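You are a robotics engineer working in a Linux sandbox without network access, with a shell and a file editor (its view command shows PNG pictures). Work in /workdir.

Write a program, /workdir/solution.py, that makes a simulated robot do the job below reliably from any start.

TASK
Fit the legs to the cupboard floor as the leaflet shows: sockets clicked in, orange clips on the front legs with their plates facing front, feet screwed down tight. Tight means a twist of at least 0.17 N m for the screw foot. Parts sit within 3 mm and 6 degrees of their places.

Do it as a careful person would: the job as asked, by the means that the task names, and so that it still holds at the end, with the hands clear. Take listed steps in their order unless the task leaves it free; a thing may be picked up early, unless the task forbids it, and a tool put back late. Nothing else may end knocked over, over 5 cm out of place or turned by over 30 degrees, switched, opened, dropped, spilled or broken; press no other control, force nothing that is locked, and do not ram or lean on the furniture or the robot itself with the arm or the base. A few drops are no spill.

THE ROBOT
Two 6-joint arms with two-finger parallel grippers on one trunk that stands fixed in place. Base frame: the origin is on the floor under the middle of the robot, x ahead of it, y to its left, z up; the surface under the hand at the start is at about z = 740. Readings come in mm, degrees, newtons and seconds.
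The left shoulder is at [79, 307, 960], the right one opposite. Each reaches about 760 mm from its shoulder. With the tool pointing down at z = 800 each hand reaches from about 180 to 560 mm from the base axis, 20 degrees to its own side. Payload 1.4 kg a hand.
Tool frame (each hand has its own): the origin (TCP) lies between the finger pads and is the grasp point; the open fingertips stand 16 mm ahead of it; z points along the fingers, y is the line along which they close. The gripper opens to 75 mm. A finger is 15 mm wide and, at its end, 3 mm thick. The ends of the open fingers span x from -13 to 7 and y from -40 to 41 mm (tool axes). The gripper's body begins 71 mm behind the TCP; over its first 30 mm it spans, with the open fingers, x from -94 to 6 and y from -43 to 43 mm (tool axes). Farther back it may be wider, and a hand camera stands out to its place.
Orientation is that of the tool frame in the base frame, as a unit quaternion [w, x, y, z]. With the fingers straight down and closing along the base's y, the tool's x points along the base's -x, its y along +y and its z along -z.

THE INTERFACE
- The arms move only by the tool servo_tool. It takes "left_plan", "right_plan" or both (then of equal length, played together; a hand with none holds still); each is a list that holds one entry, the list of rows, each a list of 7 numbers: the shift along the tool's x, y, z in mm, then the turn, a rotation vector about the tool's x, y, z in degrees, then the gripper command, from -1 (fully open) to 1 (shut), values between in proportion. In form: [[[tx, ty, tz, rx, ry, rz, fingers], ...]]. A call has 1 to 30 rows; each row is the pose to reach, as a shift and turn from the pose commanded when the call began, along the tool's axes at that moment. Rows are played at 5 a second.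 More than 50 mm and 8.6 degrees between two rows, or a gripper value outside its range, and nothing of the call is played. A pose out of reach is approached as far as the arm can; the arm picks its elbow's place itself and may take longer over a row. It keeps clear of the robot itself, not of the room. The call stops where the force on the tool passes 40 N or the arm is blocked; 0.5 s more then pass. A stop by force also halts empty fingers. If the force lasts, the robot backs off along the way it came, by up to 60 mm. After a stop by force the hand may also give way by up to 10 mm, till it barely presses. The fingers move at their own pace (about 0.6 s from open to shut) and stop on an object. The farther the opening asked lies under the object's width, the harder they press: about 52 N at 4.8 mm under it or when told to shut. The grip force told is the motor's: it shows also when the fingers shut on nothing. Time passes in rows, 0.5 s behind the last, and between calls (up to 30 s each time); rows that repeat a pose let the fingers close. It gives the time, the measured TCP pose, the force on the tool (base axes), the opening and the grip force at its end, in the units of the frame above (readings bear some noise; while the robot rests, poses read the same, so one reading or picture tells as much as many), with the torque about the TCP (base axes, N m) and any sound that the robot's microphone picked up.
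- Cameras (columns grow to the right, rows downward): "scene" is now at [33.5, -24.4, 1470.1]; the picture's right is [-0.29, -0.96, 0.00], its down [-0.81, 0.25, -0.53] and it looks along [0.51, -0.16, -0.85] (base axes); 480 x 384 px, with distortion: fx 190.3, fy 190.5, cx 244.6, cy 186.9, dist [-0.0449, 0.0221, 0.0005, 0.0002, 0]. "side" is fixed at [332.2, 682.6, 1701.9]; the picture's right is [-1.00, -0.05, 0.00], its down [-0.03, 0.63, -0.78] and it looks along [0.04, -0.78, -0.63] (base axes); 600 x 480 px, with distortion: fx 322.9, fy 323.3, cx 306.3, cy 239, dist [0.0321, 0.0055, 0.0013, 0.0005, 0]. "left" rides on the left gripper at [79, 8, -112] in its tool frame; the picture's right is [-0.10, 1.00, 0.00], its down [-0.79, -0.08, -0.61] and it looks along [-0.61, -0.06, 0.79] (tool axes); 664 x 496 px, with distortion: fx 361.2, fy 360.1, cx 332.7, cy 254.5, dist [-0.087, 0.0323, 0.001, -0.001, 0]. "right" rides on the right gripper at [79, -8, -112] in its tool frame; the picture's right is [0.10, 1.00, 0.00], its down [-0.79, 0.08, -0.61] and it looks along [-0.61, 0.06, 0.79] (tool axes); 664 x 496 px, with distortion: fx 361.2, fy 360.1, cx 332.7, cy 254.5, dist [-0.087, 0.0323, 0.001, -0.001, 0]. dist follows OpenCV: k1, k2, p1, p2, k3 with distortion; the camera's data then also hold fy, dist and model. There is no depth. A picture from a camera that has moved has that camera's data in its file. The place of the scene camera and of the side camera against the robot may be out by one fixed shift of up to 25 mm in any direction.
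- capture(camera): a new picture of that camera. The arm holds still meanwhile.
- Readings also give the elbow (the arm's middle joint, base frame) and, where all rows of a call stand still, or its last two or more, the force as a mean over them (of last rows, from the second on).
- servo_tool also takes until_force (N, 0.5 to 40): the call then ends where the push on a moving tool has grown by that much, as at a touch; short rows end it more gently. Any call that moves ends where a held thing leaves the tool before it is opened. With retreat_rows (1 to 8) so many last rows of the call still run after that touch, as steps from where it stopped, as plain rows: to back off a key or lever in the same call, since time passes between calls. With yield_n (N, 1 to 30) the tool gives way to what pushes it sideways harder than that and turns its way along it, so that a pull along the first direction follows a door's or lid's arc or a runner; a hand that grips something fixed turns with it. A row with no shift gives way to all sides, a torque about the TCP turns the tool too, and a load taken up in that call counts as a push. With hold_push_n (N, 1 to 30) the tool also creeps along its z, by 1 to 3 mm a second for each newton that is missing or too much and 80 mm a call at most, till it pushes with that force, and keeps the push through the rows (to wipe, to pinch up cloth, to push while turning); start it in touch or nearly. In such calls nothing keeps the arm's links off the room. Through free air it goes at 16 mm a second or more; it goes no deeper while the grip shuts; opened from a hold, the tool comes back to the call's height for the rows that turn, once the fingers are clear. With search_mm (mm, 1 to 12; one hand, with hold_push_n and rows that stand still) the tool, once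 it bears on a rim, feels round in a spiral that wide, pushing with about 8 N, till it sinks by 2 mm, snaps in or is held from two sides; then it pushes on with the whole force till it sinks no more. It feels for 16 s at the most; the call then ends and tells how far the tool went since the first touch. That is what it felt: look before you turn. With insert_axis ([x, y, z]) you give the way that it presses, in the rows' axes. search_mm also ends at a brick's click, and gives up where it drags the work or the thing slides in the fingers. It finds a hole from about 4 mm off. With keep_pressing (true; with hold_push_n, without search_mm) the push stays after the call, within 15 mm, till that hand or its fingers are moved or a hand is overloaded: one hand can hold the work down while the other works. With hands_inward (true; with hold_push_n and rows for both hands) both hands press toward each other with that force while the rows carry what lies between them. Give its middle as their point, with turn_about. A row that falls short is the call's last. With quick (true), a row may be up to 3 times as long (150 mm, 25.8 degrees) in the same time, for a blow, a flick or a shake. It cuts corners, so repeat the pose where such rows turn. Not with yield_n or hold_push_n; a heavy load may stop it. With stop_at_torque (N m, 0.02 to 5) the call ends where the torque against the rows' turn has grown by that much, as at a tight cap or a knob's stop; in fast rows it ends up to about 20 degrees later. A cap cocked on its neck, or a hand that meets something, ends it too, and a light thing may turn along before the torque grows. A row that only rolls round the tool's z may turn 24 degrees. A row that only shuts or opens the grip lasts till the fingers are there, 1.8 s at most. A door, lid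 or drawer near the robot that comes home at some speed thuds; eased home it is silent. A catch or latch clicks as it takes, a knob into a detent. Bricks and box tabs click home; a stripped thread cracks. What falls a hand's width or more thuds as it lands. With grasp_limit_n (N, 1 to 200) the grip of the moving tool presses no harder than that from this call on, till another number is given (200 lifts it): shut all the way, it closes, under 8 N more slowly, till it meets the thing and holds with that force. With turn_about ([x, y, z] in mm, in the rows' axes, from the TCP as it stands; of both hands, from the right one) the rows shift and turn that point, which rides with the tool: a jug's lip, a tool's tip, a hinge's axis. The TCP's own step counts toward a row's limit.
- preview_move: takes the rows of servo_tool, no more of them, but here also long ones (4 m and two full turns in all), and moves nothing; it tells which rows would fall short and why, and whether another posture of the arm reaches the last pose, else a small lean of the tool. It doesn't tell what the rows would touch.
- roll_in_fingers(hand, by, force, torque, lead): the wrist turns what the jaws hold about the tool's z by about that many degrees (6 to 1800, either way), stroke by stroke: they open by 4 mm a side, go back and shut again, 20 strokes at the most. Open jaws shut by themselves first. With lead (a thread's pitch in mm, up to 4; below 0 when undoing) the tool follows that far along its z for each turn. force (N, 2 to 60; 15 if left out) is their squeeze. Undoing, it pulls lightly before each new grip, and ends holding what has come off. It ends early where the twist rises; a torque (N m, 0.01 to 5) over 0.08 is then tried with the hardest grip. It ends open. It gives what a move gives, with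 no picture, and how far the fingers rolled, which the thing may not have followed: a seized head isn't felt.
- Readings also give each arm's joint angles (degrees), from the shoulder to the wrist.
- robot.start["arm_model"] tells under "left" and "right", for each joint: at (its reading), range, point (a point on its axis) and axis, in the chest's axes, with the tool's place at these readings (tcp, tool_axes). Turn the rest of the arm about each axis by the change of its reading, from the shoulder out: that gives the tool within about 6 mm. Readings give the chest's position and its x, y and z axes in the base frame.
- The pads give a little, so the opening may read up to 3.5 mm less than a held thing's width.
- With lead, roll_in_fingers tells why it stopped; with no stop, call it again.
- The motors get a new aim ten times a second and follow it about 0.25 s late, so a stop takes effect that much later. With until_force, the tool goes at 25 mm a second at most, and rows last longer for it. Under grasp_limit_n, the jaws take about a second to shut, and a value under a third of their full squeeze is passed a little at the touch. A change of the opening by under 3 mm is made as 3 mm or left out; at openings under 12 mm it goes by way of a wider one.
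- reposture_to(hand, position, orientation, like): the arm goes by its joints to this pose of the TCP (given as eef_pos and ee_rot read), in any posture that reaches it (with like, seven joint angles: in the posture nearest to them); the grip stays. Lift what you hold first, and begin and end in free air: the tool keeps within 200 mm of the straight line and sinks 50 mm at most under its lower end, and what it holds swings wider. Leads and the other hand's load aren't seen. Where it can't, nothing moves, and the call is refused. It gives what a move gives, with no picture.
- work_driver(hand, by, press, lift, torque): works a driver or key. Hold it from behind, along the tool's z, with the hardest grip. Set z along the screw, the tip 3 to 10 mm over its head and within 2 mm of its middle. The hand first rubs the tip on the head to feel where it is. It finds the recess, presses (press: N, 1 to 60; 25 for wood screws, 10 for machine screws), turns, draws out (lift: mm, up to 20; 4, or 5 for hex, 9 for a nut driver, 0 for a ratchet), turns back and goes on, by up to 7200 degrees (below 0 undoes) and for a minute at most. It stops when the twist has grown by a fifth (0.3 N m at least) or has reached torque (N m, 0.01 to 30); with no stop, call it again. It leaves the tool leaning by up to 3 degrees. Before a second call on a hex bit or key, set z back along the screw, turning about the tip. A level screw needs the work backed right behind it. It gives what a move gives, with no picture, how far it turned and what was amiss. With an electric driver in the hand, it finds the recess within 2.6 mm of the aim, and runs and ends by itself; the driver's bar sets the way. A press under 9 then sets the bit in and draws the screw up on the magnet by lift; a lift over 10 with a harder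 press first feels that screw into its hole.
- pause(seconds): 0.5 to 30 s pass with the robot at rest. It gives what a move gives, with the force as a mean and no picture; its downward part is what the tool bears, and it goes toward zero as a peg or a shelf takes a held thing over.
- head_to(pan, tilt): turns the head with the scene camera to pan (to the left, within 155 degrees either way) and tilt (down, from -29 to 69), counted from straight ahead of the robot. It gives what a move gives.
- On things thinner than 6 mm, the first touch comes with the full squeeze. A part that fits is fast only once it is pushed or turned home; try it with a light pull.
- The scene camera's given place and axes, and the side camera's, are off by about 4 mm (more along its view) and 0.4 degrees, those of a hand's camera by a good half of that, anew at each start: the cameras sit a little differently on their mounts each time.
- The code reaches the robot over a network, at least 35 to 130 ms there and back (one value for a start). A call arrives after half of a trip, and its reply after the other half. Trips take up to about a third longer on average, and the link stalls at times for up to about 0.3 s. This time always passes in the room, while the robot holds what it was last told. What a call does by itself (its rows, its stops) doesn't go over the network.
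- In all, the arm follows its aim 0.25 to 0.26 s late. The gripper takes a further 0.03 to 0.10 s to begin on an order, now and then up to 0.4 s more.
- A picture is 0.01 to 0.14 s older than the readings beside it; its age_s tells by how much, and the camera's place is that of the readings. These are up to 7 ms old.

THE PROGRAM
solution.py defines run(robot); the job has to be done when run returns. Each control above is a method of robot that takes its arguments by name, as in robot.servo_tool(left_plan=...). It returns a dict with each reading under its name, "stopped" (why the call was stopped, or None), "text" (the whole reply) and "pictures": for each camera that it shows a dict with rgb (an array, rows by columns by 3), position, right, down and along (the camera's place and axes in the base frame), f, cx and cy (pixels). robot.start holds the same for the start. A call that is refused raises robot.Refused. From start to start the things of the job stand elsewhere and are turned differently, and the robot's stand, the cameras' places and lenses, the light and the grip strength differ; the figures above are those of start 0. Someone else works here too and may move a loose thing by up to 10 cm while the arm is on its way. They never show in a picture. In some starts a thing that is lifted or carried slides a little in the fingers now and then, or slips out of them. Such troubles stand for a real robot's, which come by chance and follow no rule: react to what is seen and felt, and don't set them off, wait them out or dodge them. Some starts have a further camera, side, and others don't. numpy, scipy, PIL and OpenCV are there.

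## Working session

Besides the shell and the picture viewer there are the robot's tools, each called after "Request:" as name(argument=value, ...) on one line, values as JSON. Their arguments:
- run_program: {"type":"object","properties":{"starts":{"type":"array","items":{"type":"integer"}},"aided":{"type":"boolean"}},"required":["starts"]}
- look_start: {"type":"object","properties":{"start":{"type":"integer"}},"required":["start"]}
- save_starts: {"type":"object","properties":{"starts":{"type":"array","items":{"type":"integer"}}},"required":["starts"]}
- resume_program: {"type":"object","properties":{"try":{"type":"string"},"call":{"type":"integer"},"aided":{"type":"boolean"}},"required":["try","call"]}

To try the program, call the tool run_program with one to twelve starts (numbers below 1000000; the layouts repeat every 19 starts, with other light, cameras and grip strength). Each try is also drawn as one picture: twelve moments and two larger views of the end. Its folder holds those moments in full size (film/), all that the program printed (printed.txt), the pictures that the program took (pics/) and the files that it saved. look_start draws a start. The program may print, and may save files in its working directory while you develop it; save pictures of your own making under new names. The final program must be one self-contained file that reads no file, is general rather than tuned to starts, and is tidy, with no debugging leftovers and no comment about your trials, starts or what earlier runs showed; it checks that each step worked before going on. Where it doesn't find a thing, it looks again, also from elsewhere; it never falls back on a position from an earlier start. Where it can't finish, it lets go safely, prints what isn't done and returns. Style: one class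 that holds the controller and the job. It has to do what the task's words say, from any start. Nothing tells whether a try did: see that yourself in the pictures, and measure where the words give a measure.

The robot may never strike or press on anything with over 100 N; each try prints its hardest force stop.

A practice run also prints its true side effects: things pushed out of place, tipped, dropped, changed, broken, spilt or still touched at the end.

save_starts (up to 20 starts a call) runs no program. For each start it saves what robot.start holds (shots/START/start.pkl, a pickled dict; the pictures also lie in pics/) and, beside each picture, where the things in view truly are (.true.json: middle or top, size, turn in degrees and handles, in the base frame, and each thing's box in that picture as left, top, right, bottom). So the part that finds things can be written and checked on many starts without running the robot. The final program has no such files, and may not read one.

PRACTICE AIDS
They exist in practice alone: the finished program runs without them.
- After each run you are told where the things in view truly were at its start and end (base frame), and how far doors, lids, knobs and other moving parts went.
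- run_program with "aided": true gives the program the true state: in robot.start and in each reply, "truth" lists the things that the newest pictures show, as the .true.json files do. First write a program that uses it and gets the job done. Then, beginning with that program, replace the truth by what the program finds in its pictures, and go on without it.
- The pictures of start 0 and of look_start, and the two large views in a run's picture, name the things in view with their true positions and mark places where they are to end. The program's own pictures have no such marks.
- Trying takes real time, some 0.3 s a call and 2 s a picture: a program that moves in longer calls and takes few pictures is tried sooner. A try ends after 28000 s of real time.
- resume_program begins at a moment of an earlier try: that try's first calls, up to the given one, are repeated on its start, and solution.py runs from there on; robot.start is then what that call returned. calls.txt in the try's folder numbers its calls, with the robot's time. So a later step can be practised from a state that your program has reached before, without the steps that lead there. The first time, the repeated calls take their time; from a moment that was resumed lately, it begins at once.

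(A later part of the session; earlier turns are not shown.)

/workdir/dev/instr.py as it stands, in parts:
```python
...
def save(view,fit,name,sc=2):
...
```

```bash
cd /workdir && grep -n -E "head_to|Refused|robot\.[a-z_]+\(" solution.py; echo; cut -d' ' -f4 runs/047_start4*/calls.txt | sort | uniq -c; echo; cat src/c_vision.py
```

```text
735:        view = make_view(self.robot.capture(camera=hand)["pictures"][hand])
761:        mask = view.robot.copy()
1128:            reply = self.robot.servo_tool(**{hand + "_plan": [rows]}, **options)
1129:        except self.robot.Refused as refusal:

   1865 capture
   7555 servo_tool

# ---------------------------------------------------------------- pictures


def make_view(picture):
    rgb = cv2.GaussianBlur(picture["rgb"].astype(np.float32), (0, 0), 0.8)
    grey = rgb.mean(2)
    lit = rgb[grey > np.percentile(grey, 40)]
    rgb /= np.median(lit / (lit.mean(1, keepdims=True) + 1), 0)
    red, green, blue = rgb.transpose(2, 0, 1)
    return Record(grey=grey, orange=(red - blue) / np.median(lit), size=np.array(grey.shape[::-1]),
                  green=np.argwhere((green > 1.3 * red + 4) & (green > 1.03 * blue))[:, ::-1],
                  focal=np.array([picture["f"], picture["fy"]]), dist=picture["dist"],
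                  centre=np.array([picture["cx"], picture["cy"]]), robot=np.zeros(grey.shape, np.uint8))


def distort(view, flat):
    """Pixels of points on the plane one unit ahead of the camera."""
    flat = np.clip(flat, -2, 2)
    x, y = flat[..., 0], flat[..., 1]
    k1, k2, p1, p2, _ = view.dist
    r2 = x * x + y * y
    scale = 1 + r2 * (k1 + k2 * r2)
    bent = np.stack([x * scale + 2 * p1 * x * y + p2 * (r2 + 2 * x * x),
                     y * scale + 2 * p2 * x * y + p1 * (r2 + 2 * y * y)], -1)
    return bent * view.focal + view.centre


def flatten(points):
    return points[..., :2] / np.maximum(points[..., 2:], 1e-3)


def project(view, points):
    return distort(view, flatten(points))


def rays(view, pixels):
    flat = (pixels - view.centre) / view.focal
    for _ in range(8):
        flat = flat + (pixels - distort(view, flat)) / view.focal
    return np.concatenate([flat, np.ones_like(flat[..., :1])], -1)


def sample(image, pixels):
    return map_coordinates(image, [pixels[..., 1], pixels[..., 0]], order=1, mode="nearest")


def usable(view, mask, pixels, border=3):
    """Which pixels lie in the picture and off the mask."""
    inside = np.all((pixels >= border) & (pixels < view.size - 1 - border), -1)
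    at = np.clip(np.rint(pixels), 0, view.size - 1).astype(int)
    return inside & (mask[at[..., 1], at[..., 0]] == 0)


def hull_of(flat):
    return cv2.convexHull((flat * 1000).astype(np.float32), returnPoints=False)[:, 0]


def paint(view, mask, solids, to_camera, margin):
    """Marks convex solids in a mask, grown by margin pixels."""
    for corners in solids:
        points = apply(to_camera, corners)
        points = points[points[:, 2] > 10]
        if len(points) < 3:
            continue
        flat = flatten(points)
        ring = flat[hull_of(flat)]
        steps = np.linspace(0, 1, 4, endpoint=False)[:, None]
        ring = (ring[:, None] + steps * (np.roll(ring, -1, 0) - ring)[:, None]).reshape(-1, 2)
        polygon = np.rint(distort(view, ring) * 8).astype(np.int32)
        cv2.fillPoly(mask, [polygon], 1, shift=3)
        if margin:
            cv2.polylines(mask, [polygon], True, 1, 2 * margin + 1, shift=3)
    return mask


def shelf_mask(view):
    """The pixels that the robot's own shelf covers."""
    pixels = np.stack(np.meshgrid(*(np.arange(2, size, 4.0) for size in view.size)), -1)
    covered = shelf_gap(view.camera[:3, 3], rays(view, pixels) @ view.camera[:3, :3].T) < 0
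    return cv2.resize(covered.astype(np.uint8), view.grey.shape[::-1], interpolation=cv2.INTER_NEAREST)


def along_ring(ring, to_camera, view, spacing):
    """Points spread round a closed line, about spacing pixels apart, and their directions."""
    seen = apply(to_camera, ring)
    sides = np.roll(ring, -1, 0) - ring
    flat = np.clip(flatten(seen), -2, 2)
    lengths = np.linalg.norm(np.roll(flat, -1, 0) - flat, axis=1) * view.focal[0] + 1e-9
    ends = np.cumsum(lengths)
    marks = np.arange(spacing / 2, ends[-1], spacing)
    side = np.searchsorted(ends, marks)
    share = 1 - (ends[side] - marks) / lengths[side]
    directions = sides[side] / np.linalg.norm(sides[side], axis=1, keepdims=True)
    return ring[side] + share[:, None] * sides[side], directions


def outline(view, shape, to_camera, mask, spacing=3.0):
    """Visible edge points of a shape: model points, pixels, and normals toward the brighter side."""
    rings, hulls = [], []
    for corners in shape.solids:
        seen = apply(to_camera, corners)
        if seen[:, 2].min() > 20:
            order = hull_of(flatten(seen))
            rings.append(corners[order])
            hulls.append(flatten(seen)[order])
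    found = [along_ring(r, to_camera, view, spacing) for r in rings + shape.ground + shape.marks]
    if not found:
        return np.zeros((0, 3)), np.zeros((0, 2)), np.zeros((0, 2))
    owner = np.concatenate([np.full(len(f[0]), i) for i, f in enumerate(found)])
    points, directions = (np.concatenate(part) for part in zip(*found))
    pixels = project(view, apply(to_camera, points))
    keep = usable(view, mask, pixels)
    points, directions, pixels, owner = points[keep], directions[keep], pixels[keep], owner[keep]
    ahead = project(view, apply(to_camera, points + 0.1 * directions)) - pixels
    normals = np.c_[ahead[:, 1], -ahead[:, 0]] / (np.linalg.norm(ahead, axis=1, keepdims=True) + 1e-12)
    outside = flatten(apply(to_camera, points)) + normals / view.focal
    hidden = np.zeros(len(points), bool)
    for i, hull in enumerate(hulls):
        sides = np.roll(hull, -1, 0) - hull
        offsets = outside[:, None] - hull
        hidden |= np.all(sides[:, 0] * offsets[..., 1] - sides[:, 1] * offsets[..., 0] > 0, 1) & (owner != i)
    hidden &= owner < len(rings) + len(shape.ground)
    if shape.tone != "dark":
        normals[owner < len(rings)] *= -1
    return points[~hidden], pixels[~hidden], normals[~hidden]


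def contrast_of(view, tone, front, back):
    """How much brighter (for orange parts, more orange) the picture is at the front pixels than at the back."""
    if tone == "orange":
        return 0.6 * (sample(view.orange, front) - sample(view.orange, back))
    front, back = sample(view.grey, front), sample(view.grey, back)
    contrast = (front - back) / (np.maximum(front, back).max(-1, keepdims=True) + 8)
    return np.abs(contrast) if tone == "either" else contrast


def find_edges(view, tone, pixels, normals, reach):
    """Offset of the best edge along each normal, and its contrast."""
    offsets = np.arange(-reach, reach + 0.25, 0.5)
    spots = pixels[:, None] + offsets[:, None] * normals[:, None]
    steps = contrast_of(view, tone, spots + normals[:, None], spots - normals[:, None])
    peak = (steps[:, 1:-1] >= steps[:, :-2]) & (steps[:, 1:-1] > steps[:, 2:])
    merit = np.where(peak, steps[:, 1:-1] * (1 - 0.6 * (offsets[1:-1] / reach) ** 2), -1)
    best, rows = merit.argmax(1), np.arange(len(pixels))
    a, b, c = (steps[rows, best + i] for i in range(3))
    fine = 0.25 * (a - c) / np.minimum(a - 2 * b + c, -1e-9)
    return offsets[best + 1] + np.clip(fine, -0.25, 0.25), np.where(merit[rows, best] > 0, b, 0)


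def fit_shape(view, shape, place, covariance, mask, start=None, reaches=(7, 5, 3, 2.5, 2.5)):
    """Fits x so that the shape at the camera-frame pose place(x) lies on the picture's edges."""
    prior = np.linalg.inv(covariance)
    x = np.zeros(len(prior)) if start is None else np.array(start, float)
    unseen = Record(x=x, covariance=covariance, support=0.0, count=0, to_camera=place(x))
    for reach in reaches:
        points, pixels, normals = outline(view, shape, place(x), mask)
        if len(points) < 12:
            return unseen
        offsets, contrast = find_edges(view, shape.tone, pixels, normals, reach)
        slopes = np.stack([np.sum((project(view, apply(place(x + d), points)) - pixels) * normals, 1)
                           for d in 1e-3 * np.eye(len(x))], 1) / 1e-3
        trust = np.clip((contrast - 0.02) / 0.08, 0, 1)
        step = np.zeros(len(x))
        for scale in np.array([1, 0.5, 0.25, 0.2]) * reach:
            weights = trust / (1 + ((offsets - slopes @ step) / scale) ** 2) ** 2 / 0.7 ** 2
            information = prior + slopes.T @ (weights[:, None] * slopes)
            step = np.linalg.solve(information, slopes.T @ (weights * offsets) - prior @ x)
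        x = x + step
    support = np.mean((np.abs(offsets - slopes @ step) < 1.0) & (contrast > 0.03))
    return Record(x=x, covariance=np.linalg.inv(information), support=support, count=len(points), to_camera=place(x))


def slide_shape(view, shape, to_camera, mask, reach):
    """Slides a shape's outline over the picture; gives the best match and the pose that goes with it."""
    _, pixels, normals = outline(view, shape, to_camera, mask, 5.0)
    if len(pixels) < 8:
        return -1.0, to_camera
    span = np.arange(-reach, reach + 1, 2.0)
    shifts = np.stack(np.meshgrid(span, span), -1).reshape(-1, 1, 2)
    spots = (pixels + shifts)[:, :, None]
    steps = contrast_of(view, shape.tone, spots + 1.5 * normals[:, None], spots - 1.5 * normals[:, None])[..., 0]
    scores = np.clip(steps, -0.1, 0.15).mean(1) * (1 - 0.1 * np.sum(shifts[:, 0] ** 2, 1) / reach ** 2)
    best = scores.argmax()
    return scores[best], shift(*(shifts[best, 0] / view.focal * to_camera[2, 3])) @ to_camera


def probe_contrast(view, tone, inside, outside):
    """Sum of the contrasts between pairs of world points (..., pairs, 3), and how many pairs are in sight."""
    pixels = [project(view, apply(view.from_world, points)) for points in (inside, outside)]
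    seen = usable(view, view.robot, pixels[0]) & usable(view, view.robot, pixels[1])
    contrast = np.zeros(seen.shape)
    contrast[seen] = contrast_of(view, tone, *(p[seen][:, None] for p in pixels))[:, 0] * (-1 if tone == "dark" else 1)
    return np.clip(contrast, -0.2, 0.4).sum(-1), seen.sum(-1)


def part_candidates(views, kind, xs, ys):
    """Places on the table or the floor where the views agree on such a part, the best first."""
    cells = np.stack(np.meshgrid(xs, ys, indexing="ij"), -1)
    total, count = np.zeros(cells.shape[:2]), np.zeros(cells.shape[:2])
    for view in views:
        spots = np.dstack([cells, view.ground_height(cells)])
        near = usable(view, view.robot * 0, project(view, apply(view.from_world, spots)), -20)
        toward = view.camera[:3, 3] - spots[near]
        near_enough = np.linalg.norm(toward, axis=1) < 650
        toward = (toward[:, 0] + 1j * toward[:, 1]) / np.hypot(toward[:, 0], toward[:, 1])
        offsets = toward[:, None, None] * (kind.probes[..., 0] + 1j * kind.probes[..., 1])
        points = np.stack([offsets.real, offsets.imag, kind.probes[..., 2] + 0 * offsets.real], -1)
        points += spots[near][:, None, None]
        contrast, seen = probe_contrast(view, kind.rough.tone, points[:, :, 0], points[:, :, 1])
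        total[near] += contrast * near_enough
        count[near] += seen * near_enough
    score = total / (count + 0.7 * len(kind.probes))
    peaks = np.argwhere((score == maximum_filter(score, 7)) & (score > 0.04))
    return [spots[tuple(p)] for p in sorted(peaks, key=lambda p: -score[tuple(p)])]


def sheet_candidates(views, ring, frame, xs, ys, yaws, number):
    """Poses at which a white sheet's outline (a ring in the frame's xy plane) stands out best."""
    shares = (np.arange(7)[:, None] + 0.5) / 7
    sides = np.roll(ring, -1, 0) - ring
    edge = (ring[:, None] + shares * sides[:, None]).reshape(-1, 3)
    outward = np.repeat(np.cross(sides, [0, 0, 1]) / np.linalg.norm(sides, axis=1, keepdims=True), 7, 0)
    cells = np.stack(np.meshgrid(xs, ys, [0.0], indexing="ij"), -1)
    score = np.zeros((len(yaws), len(xs), len(ys)))
    for i, yaw in enumerate(yaws):
        inside, outside = (apply(upright(0, 0, 0, yaw) @ frame, edge + d * outward) + cells for d in (-11, 13))
        total, count = np.sum([probe_contrast(v, "white", inside, outside) for v in views], 0)
        score[i] = total / (count + 0.5 * len(edge))
    peaks = np.argwhere((score == maximum_filter(score, 5)) & (score > 0.05))
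    return [(xs[i], ys[j], yaws[k]) for k, i, j in sorted(peaks, key=lambda p: -score[tuple(p)])[:number]]
```

```bash
cd /workdir && sed -n 1,400p src/d_robot.py
```

```text
# ---------------------------------------------------------------- the controller

# What is learnt about each arm: joint offsets, base shift and lean, camera mount, joint flex, joint play.
OFFSET, BASE, MOUNT, FLEX, PLAY = slice(0, 6), slice(6, 11), slice(11, 17), slice(17, 21), slice(21, 27)
ARM_STATE = {"left": slice(0, 27), "right": slice(27, 54)}
FLOOR_STATE = slice(54, 57)
ARM_MEAN = np.r_[np.zeros(17), 0.04, 0.03, 0.65, 1.0, np.zeros(6)]
PLAY_SPREAD = 0.12
ARM_SPREAD = np.r_[1, 1, 1, 2.5, 2.5, 2.5, 7, 7, 5, 0.3, 0.4, 3, 2.5, 3, 0.3, 0.3, 0.3,
                   0.02, 0.05, 0.2, 0.3, [PLAY_SPREAD] * 6]
HEADINGS = np.arange(-180, 180, 7.5)
PITCHES = np.arange(-35, 56, 5.0)
LEANS = np.array([[tool_pose((0, 0, 0), h, p) @ shift(*-PAD) for p in PITCHES] for h in HEADINGS])
FLOOR_VIEWS = [((330, -110, 1000), 25, 5), ((320, -60, 960), 75, 5), ((340, -130, 950), -15, 15),
               ((430, -80, 940), 20, 30)]
SHELF_VIEW = ((185, -130, 930), 0, 0)
BENCH_VIEWS = [((480, -180, 980), -30, 20), ((360, -380, 940), 60, 30), ((440, -380, 980), 90, -10),
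               ((240, -300, 980), 30, 0), ((240, -260, 980), -30, 0), ((270, -250, 990), 0, -20)]
UNDER_SHELF_VIEWS = {200: ((300, -160, 930), 135, 15), 340: ((380, -320, 930), 105, 0),
                     410: ((340, -400, 930), -120, 15)}  # by how far to the side they look
SEARCH_SPOTS = [(270, -100), (550, -100), (550, -330), (270, -350)]
GRASP_SPREAD = np.array([2.5, 0.7, 2.5, 0.7, 3, 0.7, 5])  # shifts and turns in the fingers, then the part's own turn
PECKS = box(np.arange(-4, 4.1, 0.4), np.arange(-4, 4.1, 0.4), [0])[:, :2]
BENCH_GRID = np.arange(149, 760, 4.0), np.arange(-500, 520, 4.0)


def catch_chance(misses, slack, blur):
    """How likely a part is to go in when it comes down this far off."""
    return 1 / (1 + np.exp((np.linalg.norm(misses, axis=-1) - slack) / blur))


class Setback(Exception):
    """A step went wrong in a way that calls for a new look and a new plan."""


class LegFitter:
    """Fits sockets, legs, clips and feet to the cupboard floor, guided by the hand cameras."""

    def __init__(self, robot):
        self.robot = robot
        self.now = dict(robot.start)
        self.mount = {}
        for hand in SIDE:
            picture = robot.start["pictures"][hand]
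            axes = Rotation.from_matrix(np.c_[picture["right"], picture["down"], picture["along"]])
            self.mount[hand] = inverse(self.reading(hand)) @ pose(axes.as_matrix(), picture["position"])
        self.state = np.r_[ARM_MEAN, ARM_MEAN, 0, 0, 0]
        self.spread = np.diag(np.r_[ARM_SPREAD, ARM_SPREAD, 15, 15, 4] ** 2)
        self.looked_at = {hand: self.joints(hand) for hand in SIDE}
        self.fingers = {hand: -1.0 for hand in SIDE}
        self.held = {hand: None for hand in SIDE}
        self.parts, self.tried, self.lost_at = [], [], {}
        self.clicks = self.setbacks = 0
        self.floor_known = False
        self.leaflets, self.jig, self.bench = [], None, None

    # ------------------------------------------------------------ where the hands truly are

    def reading(self, hand):
        w, x, y, z = self.now[hand + "_ee_rot"]
        return pose(Rotation.from_quat([x, y, z, w]).as_matrix(), self.now[hand + "_eef_pos"])

    def joints(self, hand):
        joints = arm_joints(hand, self.reading(hand))
        return np.delete(self.now[hand + "_joint angles"], 2) if np.isnan(joints).any() else joints

    def opening(self, hand):
        return self.now[hand + "_gripper_width"]

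    def arm_errors(self, hand, joints, state):
        """What the joints truly stand at beyond their readings, and the true place of the arm's base."""
        own = state[ARM_STATE[hand]]
        flex = np.r_[0, own[FLEX], 0] * gravity_torques(hand, arm_frames(hand, joints))
        play = own[PLAY] * np.exp(-np.abs(joints - self.looked_at[hand]) / 3)
        foot = shift(60, -300 * SIDE[hand], 960)
        return own[OFFSET] + flex + play, foot @ from_step(np.r_[own[BASE], 0]) @ inverse(foot)

    def tool(self, hand, joints=None, state=None):
        joints = self.joints(hand) if joints is None else joints
        errors, base = self.arm_errors(hand, joints, self.state if state is None else state)
        return base @ arm_frames(hand, joints + errors)[-1]

    def joints_for(self, hand, tool):
        """The joint readings at which the tool truly has this pose."""
        joints = arm_joints(hand, tool)
        for _ in range(2):
            errors, base = self.arm_errors(hand, np.nan_to_num(joints, nan=45), self.state)
            joints = arm_joints(hand, inverse(base) @ tool) - errors
        return joints

    def rough_joints(self, hand, tools):
        """The joints' true angles at many true tool poses, and roughly what they read there."""
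        errors, base = self.arm_errors(hand, np.array([0.0, 40, 70, 50, 90, 0]), self.state)
        angles = arm_joints(hand, inverse(base) @ tools)
        return angles, angles - errors

    def room(self, hand, tools):
        """Roughly how many degrees the joints have left at true tool poses."""
        angles, readings = self.rough_joints(hand, tools)
        room = np.minimum(readings - JOINT_LOW, JOINT_HIGH - readings).min(-1)
        return np.nan_to_num(np.minimum(room, angles[..., 2] - JOINT_LOW[2]), nan=-90)

    def robot_gap(self, hand, tools, opening):
        """How near the hand comes to the robot itself: truly, or by the readings, which the controller goes by."""
        read, points = arm_frames(hand, self.rough_joints(hand, tools)[1])[-1], gripper_points(opening)
        return np.fmin(to_robot(apply_each(tools, points)), to_robot(apply_each(read, points))).min(-1)

    def camera_mount(self, hand, state):
        return from_step(state[ARM_STATE[hand]][MOUNT]) @ self.mount[hand]

    def camera(self, view, state):
        return self.tool(view.hand, view.joints, state) @ self.camera_mount(view.hand, state)

    def floor(self, state=None):
        x, y, yaw = (self.state if state is None else state)[FLOOR_STATE]
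        return upright(x, y, FLOOR_TOP, yaw)

    def seat(self, name, corner):
        return self.floor() @ shift(*CORNERS[corner], KINDS[name].seat)

    def pose_of(self, part):
        return part.pose if part.corner is None else self.seat(part.name, part.corner) @ part.pose

    def middle_of(self, part):
        return apply(self.pose_of(part), [0, 0, part.kind.height / 2])

    def ground_height(self, places):
        local = (np.asarray(places)[..., :2] - self.floor()[:2, 3]) @ self.floor()[:2, :2]
        return np.where(np.all(np.abs(local) < FLOOR_HALF, -1), FLOOR_TOP, TABLE)

    def loose(self, name=None):
        return [p for p in self.parts if p.corner is None and name in (None, p.name) and not self.in_hand(p)]

    def in_hand(self, part):
        return any(part is held for held in self.held.values())

    def forget(self, part, near):
        """Strikes a part off as lost and notes where to look for it first."""
        self.parts = [p for p in self.parts if p is not part]
        self.lost_at[part.name] = np.array(near)

    def fitted(self, name, corner):
        return next((p for p in self.parts if p.name == name and p.corner == corner), None)

    def stack(self, corner):
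        return [p for p in self.parts if p.corner == corner]

    def open_corners(self, name):
        return [c for c in range(KINDS[name].count) if not any(p.name == name and p.done for p in self.stack(c))]

    def missing(self, name):
        return KINDS[name].count - sum(part.name == name for part in self.parts)

    # ------------------------------------------------------------ looking

    def photograph(self, hand):
        view = make_view(self.robot.capture(camera=hand)["pictures"][hand])
        view.hand, view.joints, view.opening = hand, self.joints(hand), self.opening(hand)
        view.ground_height = self.ground_height
        self.forget_play(view)
        self.aim(view)
        return view

    def forget_play(self, view):
        """The play in a joint is new once the joint has moved."""
        kept = np.ones(len(self.state))
        kept[ARM_STATE[view.hand]][PLAY] = np.exp(-np.abs(view.joints - self.looked_at[view.hand]) / 3)
        self.state *= kept
        self.spread = self.spread * np.outer(kept, kept) + np.diag((1 - kept ** 2) * PLAY_SPREAD ** 2)
        self.looked_at[view.hand] = view.joints

    def aim(self, view):
        """Sets a view's camera pose and its mask of the robot itself from what is known now."""
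        view.camera = self.camera(view, self.state)
        view.from_world, view.from_tool = inverse(view.camera), inverse(self.camera_mount(view.hand, self.state))
        view.robot = paint(view, shelf_mask(view), gripper_solids(view.opening), view.from_tool, 3)

    def to_camera(self, view, part):
        return view.from_tool @ part.grasp if part is self.held[view.hand] else view.from_world @ self.pose_of(part)

    def mask(self, view, ignore=(), subject=None):
        """The robot and the known parts, but for those to ignore and those that a subject stands out against."""
        mask = view.robot.copy()
        for part in self.parts:
            if any(part is other for other in ignore) or (self.in_hand(part) and part is not self.held[view.hand]):
                continue
            to_camera = self.to_camera(view, part)
            if subject is not None and subject.kind.shape.tone != part.kind.shape.tone:
                if apply(to_camera, [0, 0, part.kind.height])[2] > self.to_camera(view, subject)[2, 3]:
                    continue
            paint(view, mask, part.kind.solids, to_camera, 4)
        return mask

    def measure(self, view, shape, predict, mask, reaches, start=None):
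        """Fits a shape whose camera-frame pose is predict(state); gives the fit and the state that it points to."""
        state = self.state
        for _ in range(3):
            expected = predict(state)
            slopes = np.stack([to_step(inverse(expected) @ predict(state + d)) for d in 1e-3 * np.eye(len(state))], 1)
            slopes /= 1e-3
            mean = slopes @ (self.state - state)
            covariance = slopes @ self.spread @ slopes.T + np.diag([0.01] * 3 + [0.0004] * 3)
            first = None if start is None else to_step(inverse(expected) @ start) - mean
            fit = fit_shape(view, shape, lambda x: expected @ from_step(mean + x), covariance, mask, first, reaches)
            gain = self.spread @ slopes.T @ np.linalg.inv(covariance)
            state, start, reaches = self.state + gain @ fit.x, fit.to_camera, reaches[-2:]
            if fit.support < 0.6 or np.linalg.norm((mean + fit.x)[3:]) < 1:
                break
        fit.surprise = np.sqrt(fit.x @ np.linalg.solve(covariance, fit.x))
        fit.state, fit.spread = state, self.spread - gain @ (covariance - fit.covariance) @ gain.T
        return fit

    def learn(self, view, fit):
        self.state, self.spread = fit.state, (fit.spread + fit.spread.T) / 2
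        from_tool, part = view.from_tool, self.held[view.hand]
        self.aim(view)
        if part is not None:
            part.grasp = inverse(view.from_tool) @ from_tool @ part.grasp

    def see_fingers(self, view):
        """Learns how the camera sits on the gripper from the open fingers."""
        mask, shape = view.robot * 0, make_shape("dark", finger_solids(view.opening))
        mask[290:] = 1
        fit = self.measure(view, shape, lambda state: inverse(self.camera_mount(view.hand, state)), mask,
                           (9, 6, 4, 3, 2.5), slide_shape(view, shape, view.from_tool, mask, 22)[1])
        if fit.support > 0.7:
            self.learn(view, fit)
        return fit.support > 0.7

    def see_shelf(self, view):
        """Ties what is seen to the robot itself by its shelf's edge, in a view from over the shelf."""
        xs, ys = np.arange(-24, 24, 0.5), view.camera[1, 3] + np.arange(-70, 71, 5)
        spots = apply(view.from_world, box(xs, ys, [0]) + SHELF_EDGE).reshape(len(xs), len(ys), 3)
        grey, orange = (sample(image, project(view, spots)) for image in (view.grey, view.orange))
        change = np.abs(grey[4:] / (grey[:-4] + 1) - 1) + np.abs(orange[4:] - orange[:-4]) > 0.09
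        firsts = np.where(change.any(0), change.argmax(0) + 4, -np.inf)
        middle = np.median(firsts)
        if middle < 6 or np.mean(np.abs(firsts - middle) < 6) < 0.6:
            return

        def edge_x(state):
            camera = self.camera(view, state)
            sight = camera[:3, :3] @ spots[min(int(middle), len(xs) - 1), len(ys) // 2]
            return camera[0, 3] + sight[0] * (SHELF_EDGE[2] - camera[2, 3]) / sight[2]

        found = edge_x(self.state)
        slopes = np.array([edge_x(self.state + d) - found for d in 1e-3 * np.eye(len(self.state))]) / 1e-3
        gain = self.spread @ slopes / (slopes @ self.spread @ slopes + 1.5 ** 2)
        self.learn(view, Record(state=self.state + gain * (SHELF_EDGE[0] - found),
                                spread=self.spread - np.outer(gain, slopes @ self.spread)))

    def floor_shape(self, holes):
        """The floor, with or without its free holes, and the black parts fitted so far, which are also returned."""
        shape, shown = make_shape("dark", [], [], [rectangle(*FLOOR_HALF, 0)]), []
        for corner, (x, y) in enumerate(CORNERS):
            socket, leg = self.fitted("socket", corner), self.fitted("leg", corner)
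            if socket is None and holes:
                shape.ground += [circle(3.9, 0, 12)[::-1] + peg + [x, y, 0] for peg in PEGS]
            for part in (p for p in (socket, leg) if p is not None and p.done):
                placed = shift(x, y, part.kind.seat) @ part.pose
                shape.solids += [apply(placed, solid) for solid in part.kind.shape.solids]
                shape.marks += [apply(placed, mark) for mark in part.kind.shape.marks if leg is None]
                shown.append(part)
        return shape, shown

    def fit_floor(self, view, start=None):
        """Fits the floor where it is expected or, first by its rim alone, from a rough camera-frame pose."""
        def predict(state):
            return inverse(self.camera(view, state)) @ self.floor(state)

        shape, shown = self.floor_shape(holes=True)
        mask = self.mask(view, shown)
        if start is not None:
            rim = self.floor_shape(holes=False)[0]
            start = self.measure(view, rim, predict, mask, (30, 22, 16, 11, 7, 5, 3), start).to_camera
        return self.measure(view, shape, predict, mask, (7, 5, 3, 2.5), start)

    def loosen_floor(self, mm, degrees):
        self.spread[FLOOR_STATE, FLOOR_STATE] += np.diag([mm, mm, degrees]) ** 2

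    def see_floor(self, view):
        """Corrects the arm and the floor from a view. True if the floor was seen about where it is held to be."""
        fit = self.fit_floor(view)
        if fit.count >= 60 and (fit.support < 0.7 or fit.surprise > 4.5):
            before, play = self.spread.copy(), np.arange(len(self.state))[ARM_STATE[view.hand]][PLAY]
            self.loosen_floor(3, 1.2)
            self.spread[play, play] += 0.6 ** 2
            shape, shown = self.floor_shape(holes=False)
            expected = view.from_world @ self.floor()
            starts = expected, slide_shape(view, shape, expected, self.mask(view, shown), 44)[1]
            wide = max((self.fit_floor(view, start) for start in starts), key=lambda f: f.support)
            fit = wide if wide.support > max(fit.support - 0.03, 0.7) else fit
            self.spread = before
        if fit.support < 0.6 or fit.count < 60:
            return False
        self.learn(view, fit)
        return True

    def search_floor(self, view, moved):
        """Looks for the floor all over a view. Unless the floor may have moved, a mismatch is the arm's."""
        before = self.state.copy(), self.spread.copy()
        if self.floor_known:
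            x, y, yaw = self.state[FLOOR_STATE]
            span = np.arange(-130, 131, 10.0)
            grid = x + span, y + span, yaw + np.arange(-40, 41, 5.0)
        else:
            grid = np.arange(260, 600, 12.0), np.arange(-260, 260, 12.0), np.arange(-180, 0, 6.0)
        fits = []
        places = sheet_candidates([view], rectangle(*FLOOR_HALF, 0), shift(z=FLOOR_TOP), *grid, 5)
        for (x, y, yaw), half_turn in itertools.product(places, [0] if self.floor_known else [0, 180]):
            if moved:
                self.state[FLOOR_STATE] = x, y, yaw + half_turn
                self.loosen_floor(15, 4)
            fit = self.fit_floor(view, view.from_world @ upright(x, y, FLOOR_TOP, yaw + half_turn))
            fit.merit = fit.support * min(fit.count / 250, 1) + self.front_evidence(view, fit.to_camera)
            fits.append(fit)
            self.state, self.spread = before[0].copy(), before[1].copy()
        best = max(fits, key=lambda f: f.merit, default=None)
        if best is None or best.support < 0.8 or best.count < (120 if self.floor_known else 250) or best.surprise > 6:
            return False
        self.learn(view, best)
        self.floor_known = True
        return True

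    @staticmethod
    def front_evidence(view, to_camera):
        """How much darker the floor is where the word FRONT should be than at the opposite edge."""
        ink = []
        for side in (-1, 1):
            spots = box(np.arange(-40, 41, 2), side * np.arange(68, 112, 2), [0])
            pixels = project(view, apply(to_camera, spots))
            grey = sample(view.grey, pixels[usable(view, view.robot, pixels)])
            if len(grey) < 0.6 * len(spots):
                ink.append(0.07)
            else:
                ink.append(min(np.mean(grey < 0.7 * np.percentile(grey, 80)), 0.14))
        return ink[0] - ink[1]

    def locate(self, view, kind, guess, mask, reach, any_way):
        """Fits a part that rests near the guessed pose, turned any way or about as guessed."""
        middle, eye = apply(guess, [0, 0, kind.height / 2]), view.camera[:3, 3]
        shape = kind.rough
        if shape.tone != "orange" and middle[0] < SHADE_REACH:  # half in shadow, it is both brighter and darker
            shape = make_shape("either", shape.solids, shape.marks)

        def placed(step):
            return shift(*middle) @ from_step(step) @ shift(*-middle) @ guess

        slid = [(*slide_shape(view, shape, view.from_world @ placed([0, 0, 0, 0, 0, yaw]), mask, reach), yaw)
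                for yaw in np.arange(0, kind.period * any_way or 1, 15.0)]
        give = 5 if kind.tilt % 180 else 0.3
        spread, fits = np.diag([8, 8, 1 + give / 3, give, give, 15 if kind.period else 0.01]) ** 2, []
        for _, to_camera, yaw in sorted(slid, key=lambda s: -s[0])[:3]:
            sight = apply(view.camera @ to_camera, [0, 0, kind.height / 2]) - eye
            spot = eye + sight * (middle[2] - eye[2]) / sight[2]
            base = shift(*-spot) @ placed(np.r_[spot - middle, 0, 0, yaw])
            fits.append(fit_shape(view, shape, lambda s: view.from_world @ shift(*spot) @ from_step(s) @ base,
                                  spread, mask))
        fit = max(fits, key=lambda f: f.support)
        fit.pose, corners = view.camera @ fit.to_camera, np.concatenate(kind.solids)
        sunk = apply(guess, corners)[:, 2].min() - apply(fit.pose, corners)[:, 2].min()
        fit.excess = (eye - middle) * sunk / (middle - eye)[2]  # from where it rests to where its size puts it
        fit.pose = shift(*-fit.excess) @ fit.pose
        fit.moved = (apply(fit.pose, [0, 0, kind.height / 2]) - middle) * [1, 1, 0]
        fit.peg_hidden = kind is KINDS["leg"] and np.linalg.norm((eye - middle)[:2]) < 0.36 * (eye[2] - guess[2, 3])
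        if not kind.tilt % 180:
            fit.pose = placed(np.r_[fit.moved, 0, 0, wrap(yaw_of(fit.pose) - yaw_of(guess))])
        return fit

    def guesses(self, views, kinds, xs, ys):
        """Poses on the table or the floor at which parts of these like kinds may rest, away from the known parts."""
        taken, spots = [self.middle_of(p) for p in self.parts if not self.in_hand(p)], []
        for spot in part_candidates(views, kinds[0], xs, ys):
            if all(np.linalg.norm((other - spot)[:2]) > 22 for other in taken + spots):
                spots.append(spot)
        guesses = []
        for (x, y, z), kind in itertools.product(spots[:self.missing(kinds[0].name) + 6], kinds):
            propped = 0 < kind.tilt < 45  # it only stays like that against the floor's edge
            if not propped or np.ptp(self.ground_height(circle(35, 0) + [x, y, 0])):
                guesses.append((kind, shift(x, y, TABLE if propped else z) @ resting(kind, kind.tilt, kind.spin)))
        return guesses

    def weigh(self, views, kind, guess):
        """How well the nearest views bear out a guess, and the part that they show."""
        corners = apply(guess, np.concatenate(kind.rough.solids))
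        sights = [view for view in views
                  if usable(view, view.robot, project(view, apply(view.from_world, corners))).mean() > 0.85]
        sights.sort(key=lambda view: np.linalg.norm(view.camera[:3, 3] - guess[:3, 3]))
        sights = [(view, self.mask(view) if kind.tilt else view.robot) for view in sights[:3]]
        if kind.tilt and sights:  # a fallen part has to look the same way in all views
            fits = [self.locate(view, kind, guess, mask, 2 + kind.height // 2, True) for view, mask in sights]
            guess = max(fits, key=lambda f: f.support * min(f.count, 50)).pose
        fits = [self.locate(view, kind, guess, mask, 8, not kind.tilt) for view, mask in sights]
        agreeing = [f for f in fits if f.count >= 20 and np.linalg.norm(f.moved) < 15]
        if not agreeing:
            return 0.0, None
        best = max(agreeing, key=lambda f: f.support - 0.15 * f.peg_hidden)
        supports = [best.support] + [f.support for f in agreeing] + [0.4] * (len(fits) - len(agreeing))
        part = Record(name=kind.name, kind=kind, pose=best.pose, corner=None, done=False)
        return np.mean(supports) - 0.05 * (kind is not KINDS[kind.name]), part
```

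```bash
cd /workdir && sed -n 401,760p src/d_robot.py; sed -n 245,290p src/e_job.py
```

```text
    def find_parts(self, views, name, guesses):
        """Adds the missing parts of a name from those guesses that the views bear out best."""
        added = []
        for support, part in sorted((self.weigh(views, *guess) for guess in guesses), key=lambda found: -found[0]):
            if support > 0.62 and self.missing(name):
                others = [self.middle_of(p) for p in self.parts if p.name == name]
                if all(np.linalg.norm((other - self.middle_of(part))[:2]) > 42 for other in others):
                    self.parts.append(part)
                    added.append(part)
        return added

    def find_leaflet(self, views):
        x, y, _ = self.state[FLOOR_STATE]
        ring = rectangle(148, LEAFLET_HALF, 0) + [148, 0, 0]
        frame = pose(turn(1, LEAFLET_LEAN - 90), (0, 0, TABLE))
        found = sheet_candidates(views, ring, frame, x + np.arange(130, 400, 10.0), y + np.arange(-200, 201, 14.0),
                                 np.arange(-20, 21, 4.0), 4)
        places = np.array([p.pose[:3, 3] for p in self.parts]).reshape(-1, 3)
        for x, y, yaw in found:
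            behind, across, _ = apply(inverse(upright(x, y, TABLE, yaw)), places).T
            if not np.any((behind > 0) & (np.abs(across) < LEAFLET_HALF)):
                self.leaflets.append(upright(x, y, TABLE, yaw))
                return

    def find_jig(self, views):
        """Notes the neighbouring jig, known by its green rim and tab, and its leaflet as things to keep off."""
        spots = []
        for view in views:
            sight = rays(view, view.green[usable(view, view.robot, view.green)]) @ view.camera[:3, :3].T
            sight = sight[sight[:, 2] < -0.3]
            spots.append((view.camera[:3, 3] + sight * (TABLE + 8 - view.camera[2, 3]) / sight[:, 2:])[:, :2])
        spots = np.concatenate(spots)
        spots = spots[np.all((spots > [200, 150]) & (spots < [700, 600]), 1)]
        if len(spots) > 100:
            tip = np.percentile(spots[:, 1], 2)
            jig = shift(np.median(spots[spots[:, 1] < tip + 8, 0]), tip, TABLE)
            places = apply(inverse(jig), np.array([p.pose[:3, 3] for p in self.parts]).reshape(-1, 3))
            if np.all(to_box(places, *JIG_BOXES[0]) > 0):
                self.jig = jig
                self.leaflets.append(jig @ shift(*JIG_LEAFLET))

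    # ------------------------------------------------------------ keeping clear

    def clearance(self, points, ignore=(), ground=True):
        """Distance from sets of world points (..., n, 3) to the nearest known obstacle, up to 60 mm."""
        gaps = np.minimum(to_robot(points), 60)
        for leaflet in self.leaflets:
            local = apply(inverse(leaflet @ pose(turn(1, LEAFLET_LEAN))), points)
            gaps = np.minimum(gaps, to_box(local, (0, -LEAFLET_HALF, 0), (150, LEAFLET_HALF, 300)) - 6)
        low = points[..., 2] < FLOOR_TOP + 180
        points, near = points[low], [gaps[low]]
        if ground:
            near.append(points[:, 2] - TABLE)
            near.append(to_box(apply(inverse(self.floor()), points), -np.r_[FLOOR_HALF, 30], np.r_[FLOOR_HALF, 0]))
        if self.jig is not None:
            near += [to_box(points - self.jig[:3, 3], *bounds) for bounds in JIG_BOXES]
        bounds = points.min(0, initial=np.inf) - 96, points.max(0, initial=-np.inf) + 96
        for part in self.parts:
            x, y, z = middle = self.middle_of(part)
            around = np.all((bounds[0] < middle) & (middle < bounds[1]))
            if around and not self.in_hand(part) and not any(part is other for other in ignore):
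                bottom = z - part.kind.height / 2
                near += [to_post(points, x, y, radius, bottom + top) for radius, top in part.kind.tiers]
        gaps[low] = np.min(near, 0)
        return gaps.min(-1)

    def widest(self, hand):
        return max(self.opening(hand), 37.5 * (1 - self.fingers[hand]))

    def load_points(self, hand):
        """Points over the hand and what it holds, in the tool's frame."""
        points, part = gripper_points(self.widest(hand)), self.held[hand]
        if part is not None:
            rings = [circle(radius, z, 10) for radius, top in KINDS[part.name].tiers for z in (0, top / 2, top)]
            points = np.r_[points, apply(part.grasp, np.concatenate(rings))]
        return points

    def load_gap(self, hand, tools):
        """How near the hand or what it holds comes to the robot itself at true tool poses."""
        placed = apply_each(tools, self.load_points(hand))
        return np.minimum(to_robot(placed).min(-1), self.robot_gap(hand, tools, self.widest(hand)))

    def raised(self, hand, tool, height):
        """Joints for the tool lifted to a height, shifted or leant as far as the arm needs for that."""
        outward = tool[:2, 3] - [60, -300 * SIDE[hand]]
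        outward /= np.linalg.norm(outward)
        options, changes = [], itertools.product(range(-80, 200, 20), range(0, 41, 5))
        for back, lean in sorted(changes, key=lambda change: abs(change[0]) + 4 * change[1]):
            leant = from_step([0, 0, 0, outward[1] * lean, -outward[0] * lean, 0])[:3, :3] @ tool[:3, :3]
            options.append(pose(leant, np.r_[tool[:2, 3] - back * outward, max(height, tool[2, 3])]))
        for option in np.array(options)[self.room(hand, np.array(options)) > 3]:
            if self.load_gap(hand, option) > 10:
                return self.joints_for(hand, option)
        return None

    def ascent(self, hand, tool, height):
        """Joints on the way from a pose up to a height: first out from under the robot's shelf, then up."""
        if tool[2, 3] >= height:
            return []
        upward = np.array([shift(z=z) @ tool for z in np.linspace(0, height - tool[2, 3], 8)])
        out = next((x for x in range(0, 120, 8) if self.load_gap(hand, shift(x) @ upward).min() > 8), 0)
        tool = shift(out) @ tool
        return [self.joints_for(hand, tool)][:out] + [self.raised(hand, tool, height)]

    def route(self, hand, goal):
        """Joint readings along a clear way to the goal, or None."""
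        start, first, last = self.tool(hand), self.joints(hand), self.joints_for(hand, goal)
        if np.isnan(last).any():
            return None
        points, best = self.load_points(hand), (6, None)

        def gaps_at(tools):
            return np.minimum(self.clearance(apply_each(tools, points)), self.load_gap(hand, tools))

        tips = apply_each(np.array([start, goal]), points)
        ends, moves = gaps_at(np.array([start, goal])), tips[1] - tips[0]
        cruise = TABLE + 110 + max(start[2, 3] - tips[0, :, 2].min(), goal[2, 3] - tips[1, :, 2].min())
        heights = list(np.arange(cruise, cruise + 130, 25)) + [cruise - 25, cruise - 50, 0]
        if np.linalg.norm(moves, axis=1).max() < 80 or np.linalg.norm(moves[:, :2], axis=1).max() < 30:
            heights.insert(0, 0)
        for tuck, height in itertools.product((0, 130), heights):
            via = [self.raised(hand, shift(-tuck) @ self.tool(hand, (first + last) / 2), height)] if tuck else []
            stops = [first, *self.ascent(hand, start, height), *via, *self.ascent(hand, goal, height)[::-1], last]
            if any(stop is None or np.isnan(stop).any() for stop in stops):
                continue
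            way = self.way_through(hand, stops)
            tools = np.array([self.tool(hand, joints) for joints in way])
            placed, gaps = apply_each(tools, points), gaps_at(tools)
            moved = [np.linalg.norm(placed - placed[i], axis=-1).min(-1) for i in (0, -1)]
            gap = gaps[gaps < np.minimum(ends[0] + 0.15 * moved[0], ends[1] + 0.15 * moved[1]) - 3].min(initial=30)
            if gap >= 25:
                return way
            best = max(best, (gap, way), key=lambda option: option[0])
        return best[1]

    @staticmethod
    def way_through(hand, stops):
        way = stops[:1]
        for a, b in zip(stops, stops[1:]):
            length = np.linalg.norm((arm_frames(hand, a)[-1] - arm_frames(hand, b)[-1])[:3, 3])
            way += list(np.linspace(a, b, int(max(length / 12, np.abs(b - a).max() / 3)) + 2)[1:])
        return way

    # ------------------------------------------------------------ moving

    def servo(self, hand, steps, **options):
        rows = [[float(v) for v in step] + [self.fingers[hand]] for step in steps]
        try:
            reply = self.robot.servo_tool(**{hand + "_plan": [rows]}, **options)
        except self.robot.Refused as refusal:
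            raise Setback(f"a move was refused ({refusal})") from refusal
        self.now.update(reply)
        self.clicks += any(word in str(reply.get("heard")) for word in ("snap", "click"))
        part = self.held[hand]
        if part is not None and self.opening(hand) < part.kind.width - 6:
            self.held[hand] = None
            self.forget(part, self.tool(hand)[:2, 3])
            raise Setback(f"a {part.name} slipped out of the fingers")
        return reply

    def follow(self, hand, way, stride=32.0, **options):
        """Plays a fine list of joint readings in rows of at most stride mm. False if it was stopped."""
        poses, rows = [self.reading(hand)] + [arm_frames(hand, joints)[-1] for joints in way], []
        last = poses[0]
        for here, following in zip(poses[1:], poses[2:] + [None]):
            step = None if following is None else to_step(inverse(last) @ following)
            if step is None or np.linalg.norm(step[:3]) > stride or np.linalg.norm(step[3:]) > 8:
                pieces = int(np.max(np.linalg.norm(to_step(inverse(last) @ here).reshape(2, 3), axis=1) / [45, 8])) + 1
                rows += [between(last, here, (i + 1) / pieces) for i in range(pieces)]
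                last = here
        origin = poses[0]
        while rows:
            count = 1
            while count < min(len(rows), 30) and np.linalg.norm(to_step(inverse(origin) @ rows[count])[3:]) < 60:
                count += 1
            if self.servo(hand, [to_step(inverse(origin) @ row) for row in rows[:count]], **options)["stopped"]:
                return False
            origin, rows = rows[count - 1], rows[count:]
        return True

    def travel(self, hand, goal):
        """Goes to a true tool pose clear of everything known, the other arm out of the way."""
        for _ in range(2):
            way = self.route(hand, goal)
            if way is None:
                return False
            self.follow(hand, way)
            miss = to_step(inverse(goal) @ self.tool(hand))
            if np.linalg.norm(miss[:3]) < 8 and np.linalg.norm(miss[3:]) < 4:
                return True
        return False

    def line(self, hand, goal, stride=12.0, **options):
        """Goes straight to a nearby true tool pose."""
        start = self.tool(hand)
        size = np.linalg.norm(to_step(inverse(start) @ goal).reshape(2, 3), axis=1)
        count = int(max(size[0] / stride, size[1] / 6)) + 1
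        way = [self.joints_for(hand, between(start, goal, (i + 1) / count)) for i in range(count)]
        way = [joints for joints in way if not np.isnan(joints).any()]
        return self.follow(hand, way, stride, **options) and len(way) == count

    def settle(self, hand, goal, point=PAD, mm=0.7, degrees=0.7, tries=6, **options):
        """Goes to a nearby pose and corrects for the joints' friction, judged at a tool point."""
        for _ in range(tries):
            if not self.line(hand, goal, **options):
                return False
            here = self.tool(hand)
            miss = (apply(goal, point) - apply(here, point)) * [1, 1, 0.5]
            if np.linalg.norm(miss) < mm and np.linalg.norm(to_step(inverse(goal) @ here)[3:]) < degrees:
                return True
        return np.linalg.norm(miss) < 3 * mm

    def push(self, hand, goal, force):
        """Goes toward a nearby pose till it meets that force, and ends without leaning on what it has met."""
        if self.line(hand, goal, 3, until_force=force):
            short = to_step(inverse(goal) @ self.tool(hand))
            self.servo(hand, [short / 2, short])

    def press(self, hand, force):
        """Presses the held part plumb down for a moment; with the soft wrist, a straight push also acts sideways."""
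        joints, origin = self.joints(hand), inverse(self.reading(hand))
        heights = [(arm_frames(hand, joints + d)[-1] @ self.held[hand].grasp)[2, 3] for d in 0.01 * np.eye(7, 6, -1)]
        bend = -force * JOINT_GIVE * np.subtract(heights[1:], heights[0]) / np.radians(0.01) / 1000
        shares = 0.2, 0.4, 0.6, 0.8, 0.9, 1, 1, 0.7, 0.35, 0
        self.servo(hand, [to_step(origin @ arm_frames(hand, joints + share * bend)[-1]) for share in shares])

    def set_fingers(self, hand, opening, **options):
        self.fingers[hand] = float(np.clip(1 - opening / 37.5, -1, 1))
        return self.servo(hand, [np.zeros(6)], **options)

    def park(self, hand):
        goal = tool_pose((270, -400 * SIDE[hand], 970), -25 * SIDE[hand], 0)
        return np.linalg.norm((goal - self.tool(hand))[:3, 3]) < 20 or self.travel(hand, goal)

    def take_turn(self, hand):
        """Sends the other arm out of this one's way."""
        return self.park("left" if hand == "right" else "right")

    # ------------------------------------------------------------ the survey

    def look_from(self, hand, position, heading, pitch):
        """A view from a pose given as for the right hand; the left takes its mirror image."""
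        x, y, z = position
        goal = tool_pose((x, y * SIDE[hand], z), heading * SIDE[hand], pitch)
        joints = self.raised(hand, goal, z)
        if joints is not None:
            self.travel(hand, self.tool(hand, joints))
        return self.photograph(hand)

    def look_at(self, hand, point, distance, heading=None):
        """A view of a point from about that far, along about that heading if one is given; None if out of reach."""
        aim = apply(self.camera_mount(hand, self.state), np.array([0, -0.25, 0.97]) * distance)
        tools = shift(*point) @ LEANS @ shift(*PAD) @ shift(*-aim)
        costs = self.awkwardness(hand, tools, 75, 0, [], wanted=40) + (PITCHES / 15) ** 2
        costs += self.blindness(hand, tools, (max(point[0] - distance / 4, SHELF_EDGE[0]), point[1], TABLE))
        if heading is not None:
            costs += (wrap(HEADINGS - heading)[:, None] / 25) ** 2
        best = np.unravel_index(costs.argmin(), costs.shape)
        if np.isinf(costs[best]) or not self.take_turn(hand) or not self.travel(hand, tools[best]):
            return None
        return self.photograph(hand)

    def look_for(self, hand, part):
        """A good view of a loose part, or None. Under the robot's shelf it only shows from low in front."""
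        middle = self.middle_of(part)
        if middle[0] > SHELF_HIGH[0] + 12:
            return self.look_at(hand, middle, 240)
        nearest = min(UNDER_SHELF_VIEWS, key=lambda aside: abs(aside - abs(middle[1])))
        return self.look_from(hand, *UNDER_SHELF_VIEWS[nearest]) if self.take_turn(hand) else None

    def survey(self):
        """Learns the arms' errors on the floor's holes and finds the parts."""
        views = []
        for hand in SIDE:
            self.park(hand)
        for hand in SIDE:
            self.take_turn(hand)
            fingers_seen = learnt = False
            for outlook in FLOOR_VIEWS + [SHELF_VIEW] + BENCH_VIEWS:
                view = self.look_from(hand, *outlook)
                fingers_seen = fingers_seen or self.see_fingers(view)
                if learnt:
                    self.see_floor(view)
                else:
                    learnt = self.floor_known and self.search_floor(view, False) or self.search_floor(view, True)
                if outlook is SHELF_VIEW:
                    self.see_shelf(view)
                views.append(view)
        if not self.floor_known:
            return False
        for view in views:
            self.aim(view)
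        for name in ("leg", "socket", "clip", "foot"):
            self.find_parts(views, name, self.guesses(views, [KINDS[name]], *BENCH_GRID))
        self.find_leaflet(views)
        self.find_jig(views)
        borne = np.array([*apply(self.floor(), rectangle(*FLOOR_HALF, 0)), *(p.pose[:3, 3] for p in self.parts)])
        self.bench = cv2.convexHull(borne[:, :2].astype(np.float32))  # the table surely reaches this far
        for name in KINDS:
            if self.missing(name):
                self.search(name)
        return True

    def find_strays(self, views, name, xs, ys):
        """Looks for missing parts however they may have come to rest, also on their corners."""
        kind = KINDS[name]
        guesses = [(kind, self.seat(name, corner) @ shift(z=z)) for corner in self.open_corners(name)
                   for z in (THREAD_START * (name == "foot"), kind.travel) if self.fitted(name, corner) is None]
        if kind.shape.tone != "orange" and xs[0] < SHADE_REACH:  # only colour stands out in the shelf's shadow
            spots = box(SHELF_HIGH[0] + np.array([-7, 17]), ys[::4], [TABLE])
            guesses += [(kind, shift(*spot)) for spot in spots if self.clearance(spot[None] + [0, 0, 30]) > 10]
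        for kinds in [kind], [k for k in DROPPED if k.name == name]:
            guesses += self.guesses(views, kinds, xs, ys)
        return self.find_parts(views, name, guesses)

    def search(self, name):
        """Looks for the missing parts of a name: round the place where one was lost, then all over the bench."""
        near, views = self.lost_at.pop(name, None), []

        def keep(view):
            if view is not None:
                self.see_floor(view)
                views.append(view)

        def scan(hand, sights, under_shelf):
            self.set_fingers(hand, 75)
            for (x, y), distance, heading in sights:
                keep(self.look_at(hand, (x, y, TABLE), distance, heading))
            for outlook in UNDER_SHELF_VIEWS.values() if under_shelf and self.take_turn(hand) else []:
                keep(self.look_from(hand, *outlook))

        def find(xs, ys):
            fallen = [part for part in self.find_strays(views, name, xs, ys) if part.kind is not KINDS[name]]
            for part in fallen:
                keep(self.look_for(hand_at(part.pose[1, 3]), part))
            if fallen:
                self.parts = [p for p in self.parts if not any(p is part for part in fallen)]
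                self.find_strays(views, name, xs, ys)

        if near is not None and self.setbacks % 4 < 3:  # at times the whole bench, lest a false find hold it up
            xs, ys = near[:, None] + np.arange(-170, 171, 4.0)
            scan(hand_at(near[1]), [(near, 380, heading) for heading in (-45, 45, 0)], xs[0] < SHELF_EDGE[0])
            find(xs, ys)
        if self.missing(name):
            for hand, side in SIDE.items():
                headings = (np.array([-30, 60]) - 20 * (self.setbacks % 4)) * side
                scan(hand, [((x, y * side), 340, heading) for x, y in SEARCH_SPOTS for heading in headings], True)
            find(*BENCH_GRID)

    def find_floor(self, view):
        """True if a view shows the floor where it is expected; else the floor is looked for anew from farther off."""
        if self.see_floor(view):
            return True
        middle = self.floor()[:3, 3]
        for heading in (0, 45, -45):
            view = self.look_at(view.hand, middle, 420, heading) or view
            if self.see_floor(view) or self.search_floor(view, True):
                return False
        raise Setback("the cupboard floor can't be made out")
        self.see_held(self.photograph(hand), 0.8)
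        self.line(hand, lifted(self.tool(hand), max(28, kind.travel + 8) if self.on_floor(part) else 28))

    def let_go(self, hand):
        part, self.held[hand] = self.held[hand], None
        self.set_fingers(hand, part.kind.width + 14)

    def rise(self, hand, mm):
        self.line(hand, shift(z=mm) @ self.tool(hand))

    def set_down(self, hand, poses):
        """Puts the held part down in the handiest of these poses. False if the hand can't get to any."""
        part, choice = self.held[hand], self.handiest(hand, poses, 30, [])
        if choice is None or not self.travel(hand, shift(z=25) @ poses[choice] @ inverse(part.grasp)):
            return False
        view = self.photograph(hand)
        self.see_floor(view)
        self.see_held(view)
        goal = poses[choice] @ inverse(part.grasp)
        self.settle(hand, shift(z=8) @ goal, mm=1.5, tries=3)
        self.line(hand, shift(z=-12) @ goal, 2, until_force=8)
        part.pose = shift(*(self.tool(hand) @ part.grasp - poses[choice])[:2, 3]) @ poses[choice]
        self.let_go(hand)
        self.rise(hand, KINDS[part.name].rise + 10)
        if part.kind.tilt:
            self.forget(part, part.pose[:2, 3])
        else:
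            part.kind = KINDS[part.name]
        return True

    def stand_up(self, part):
        way = self.plan_righting(part)
        self.pick(way.hand, part, way.lean)
        if not self.set_down(way.hand, way.rests):
            raise Setback(f"a fallen {part.name} can't be brought to a free place")

    # ------------------------------------------------------------ fitting

    def look(self, hand):
        """Measures the held part and the floor in one view. False if the hand had to go and look for the floor."""
        view = self.photograph(hand)
        self.see_held(view)
        return self.find_floor(view)

    def line_up(self, hand, corner):
        """Brings the held part over a corner. Gives the turn at which it is to go in."""
```

```bash
cd /workdir && python3 - <<'PY'
from PIL import Image, ImageDraw
import glob,os
for st,(a,b) in ((420,(20,64)),(423,(44,99))):
    fs=sorted(glob.glob(f'runs/047_start{st}/pics/*.png'),key=lambda p:int(os.path.basename(p).split('_')[0]))
    fs=[f for f in fs if int(os.path.basename(f).split('_')[0])>0][a:b]
    W,H,n=200,150,8
    m=Image.new('RGB',(n*W,((len(fs)+n-1)//n)*H)); d=ImageDraw.Draw(m)
    for i,f in enumerate(fs):
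        m.paste(Image.open(f).convert('RGB').resize((W,H)),((i%n)*W,(i//n)*H)); d.text(((i%n)*W+2,(i//n)*H+2),os.path.basename(f)[:-4],fill=(255,255,0))
    m.save(f'tmp/slip{st}.png')
PY
cmp solution.py runs/047_start423/solution.py && echo final-ok
```

```text
final-ok
```

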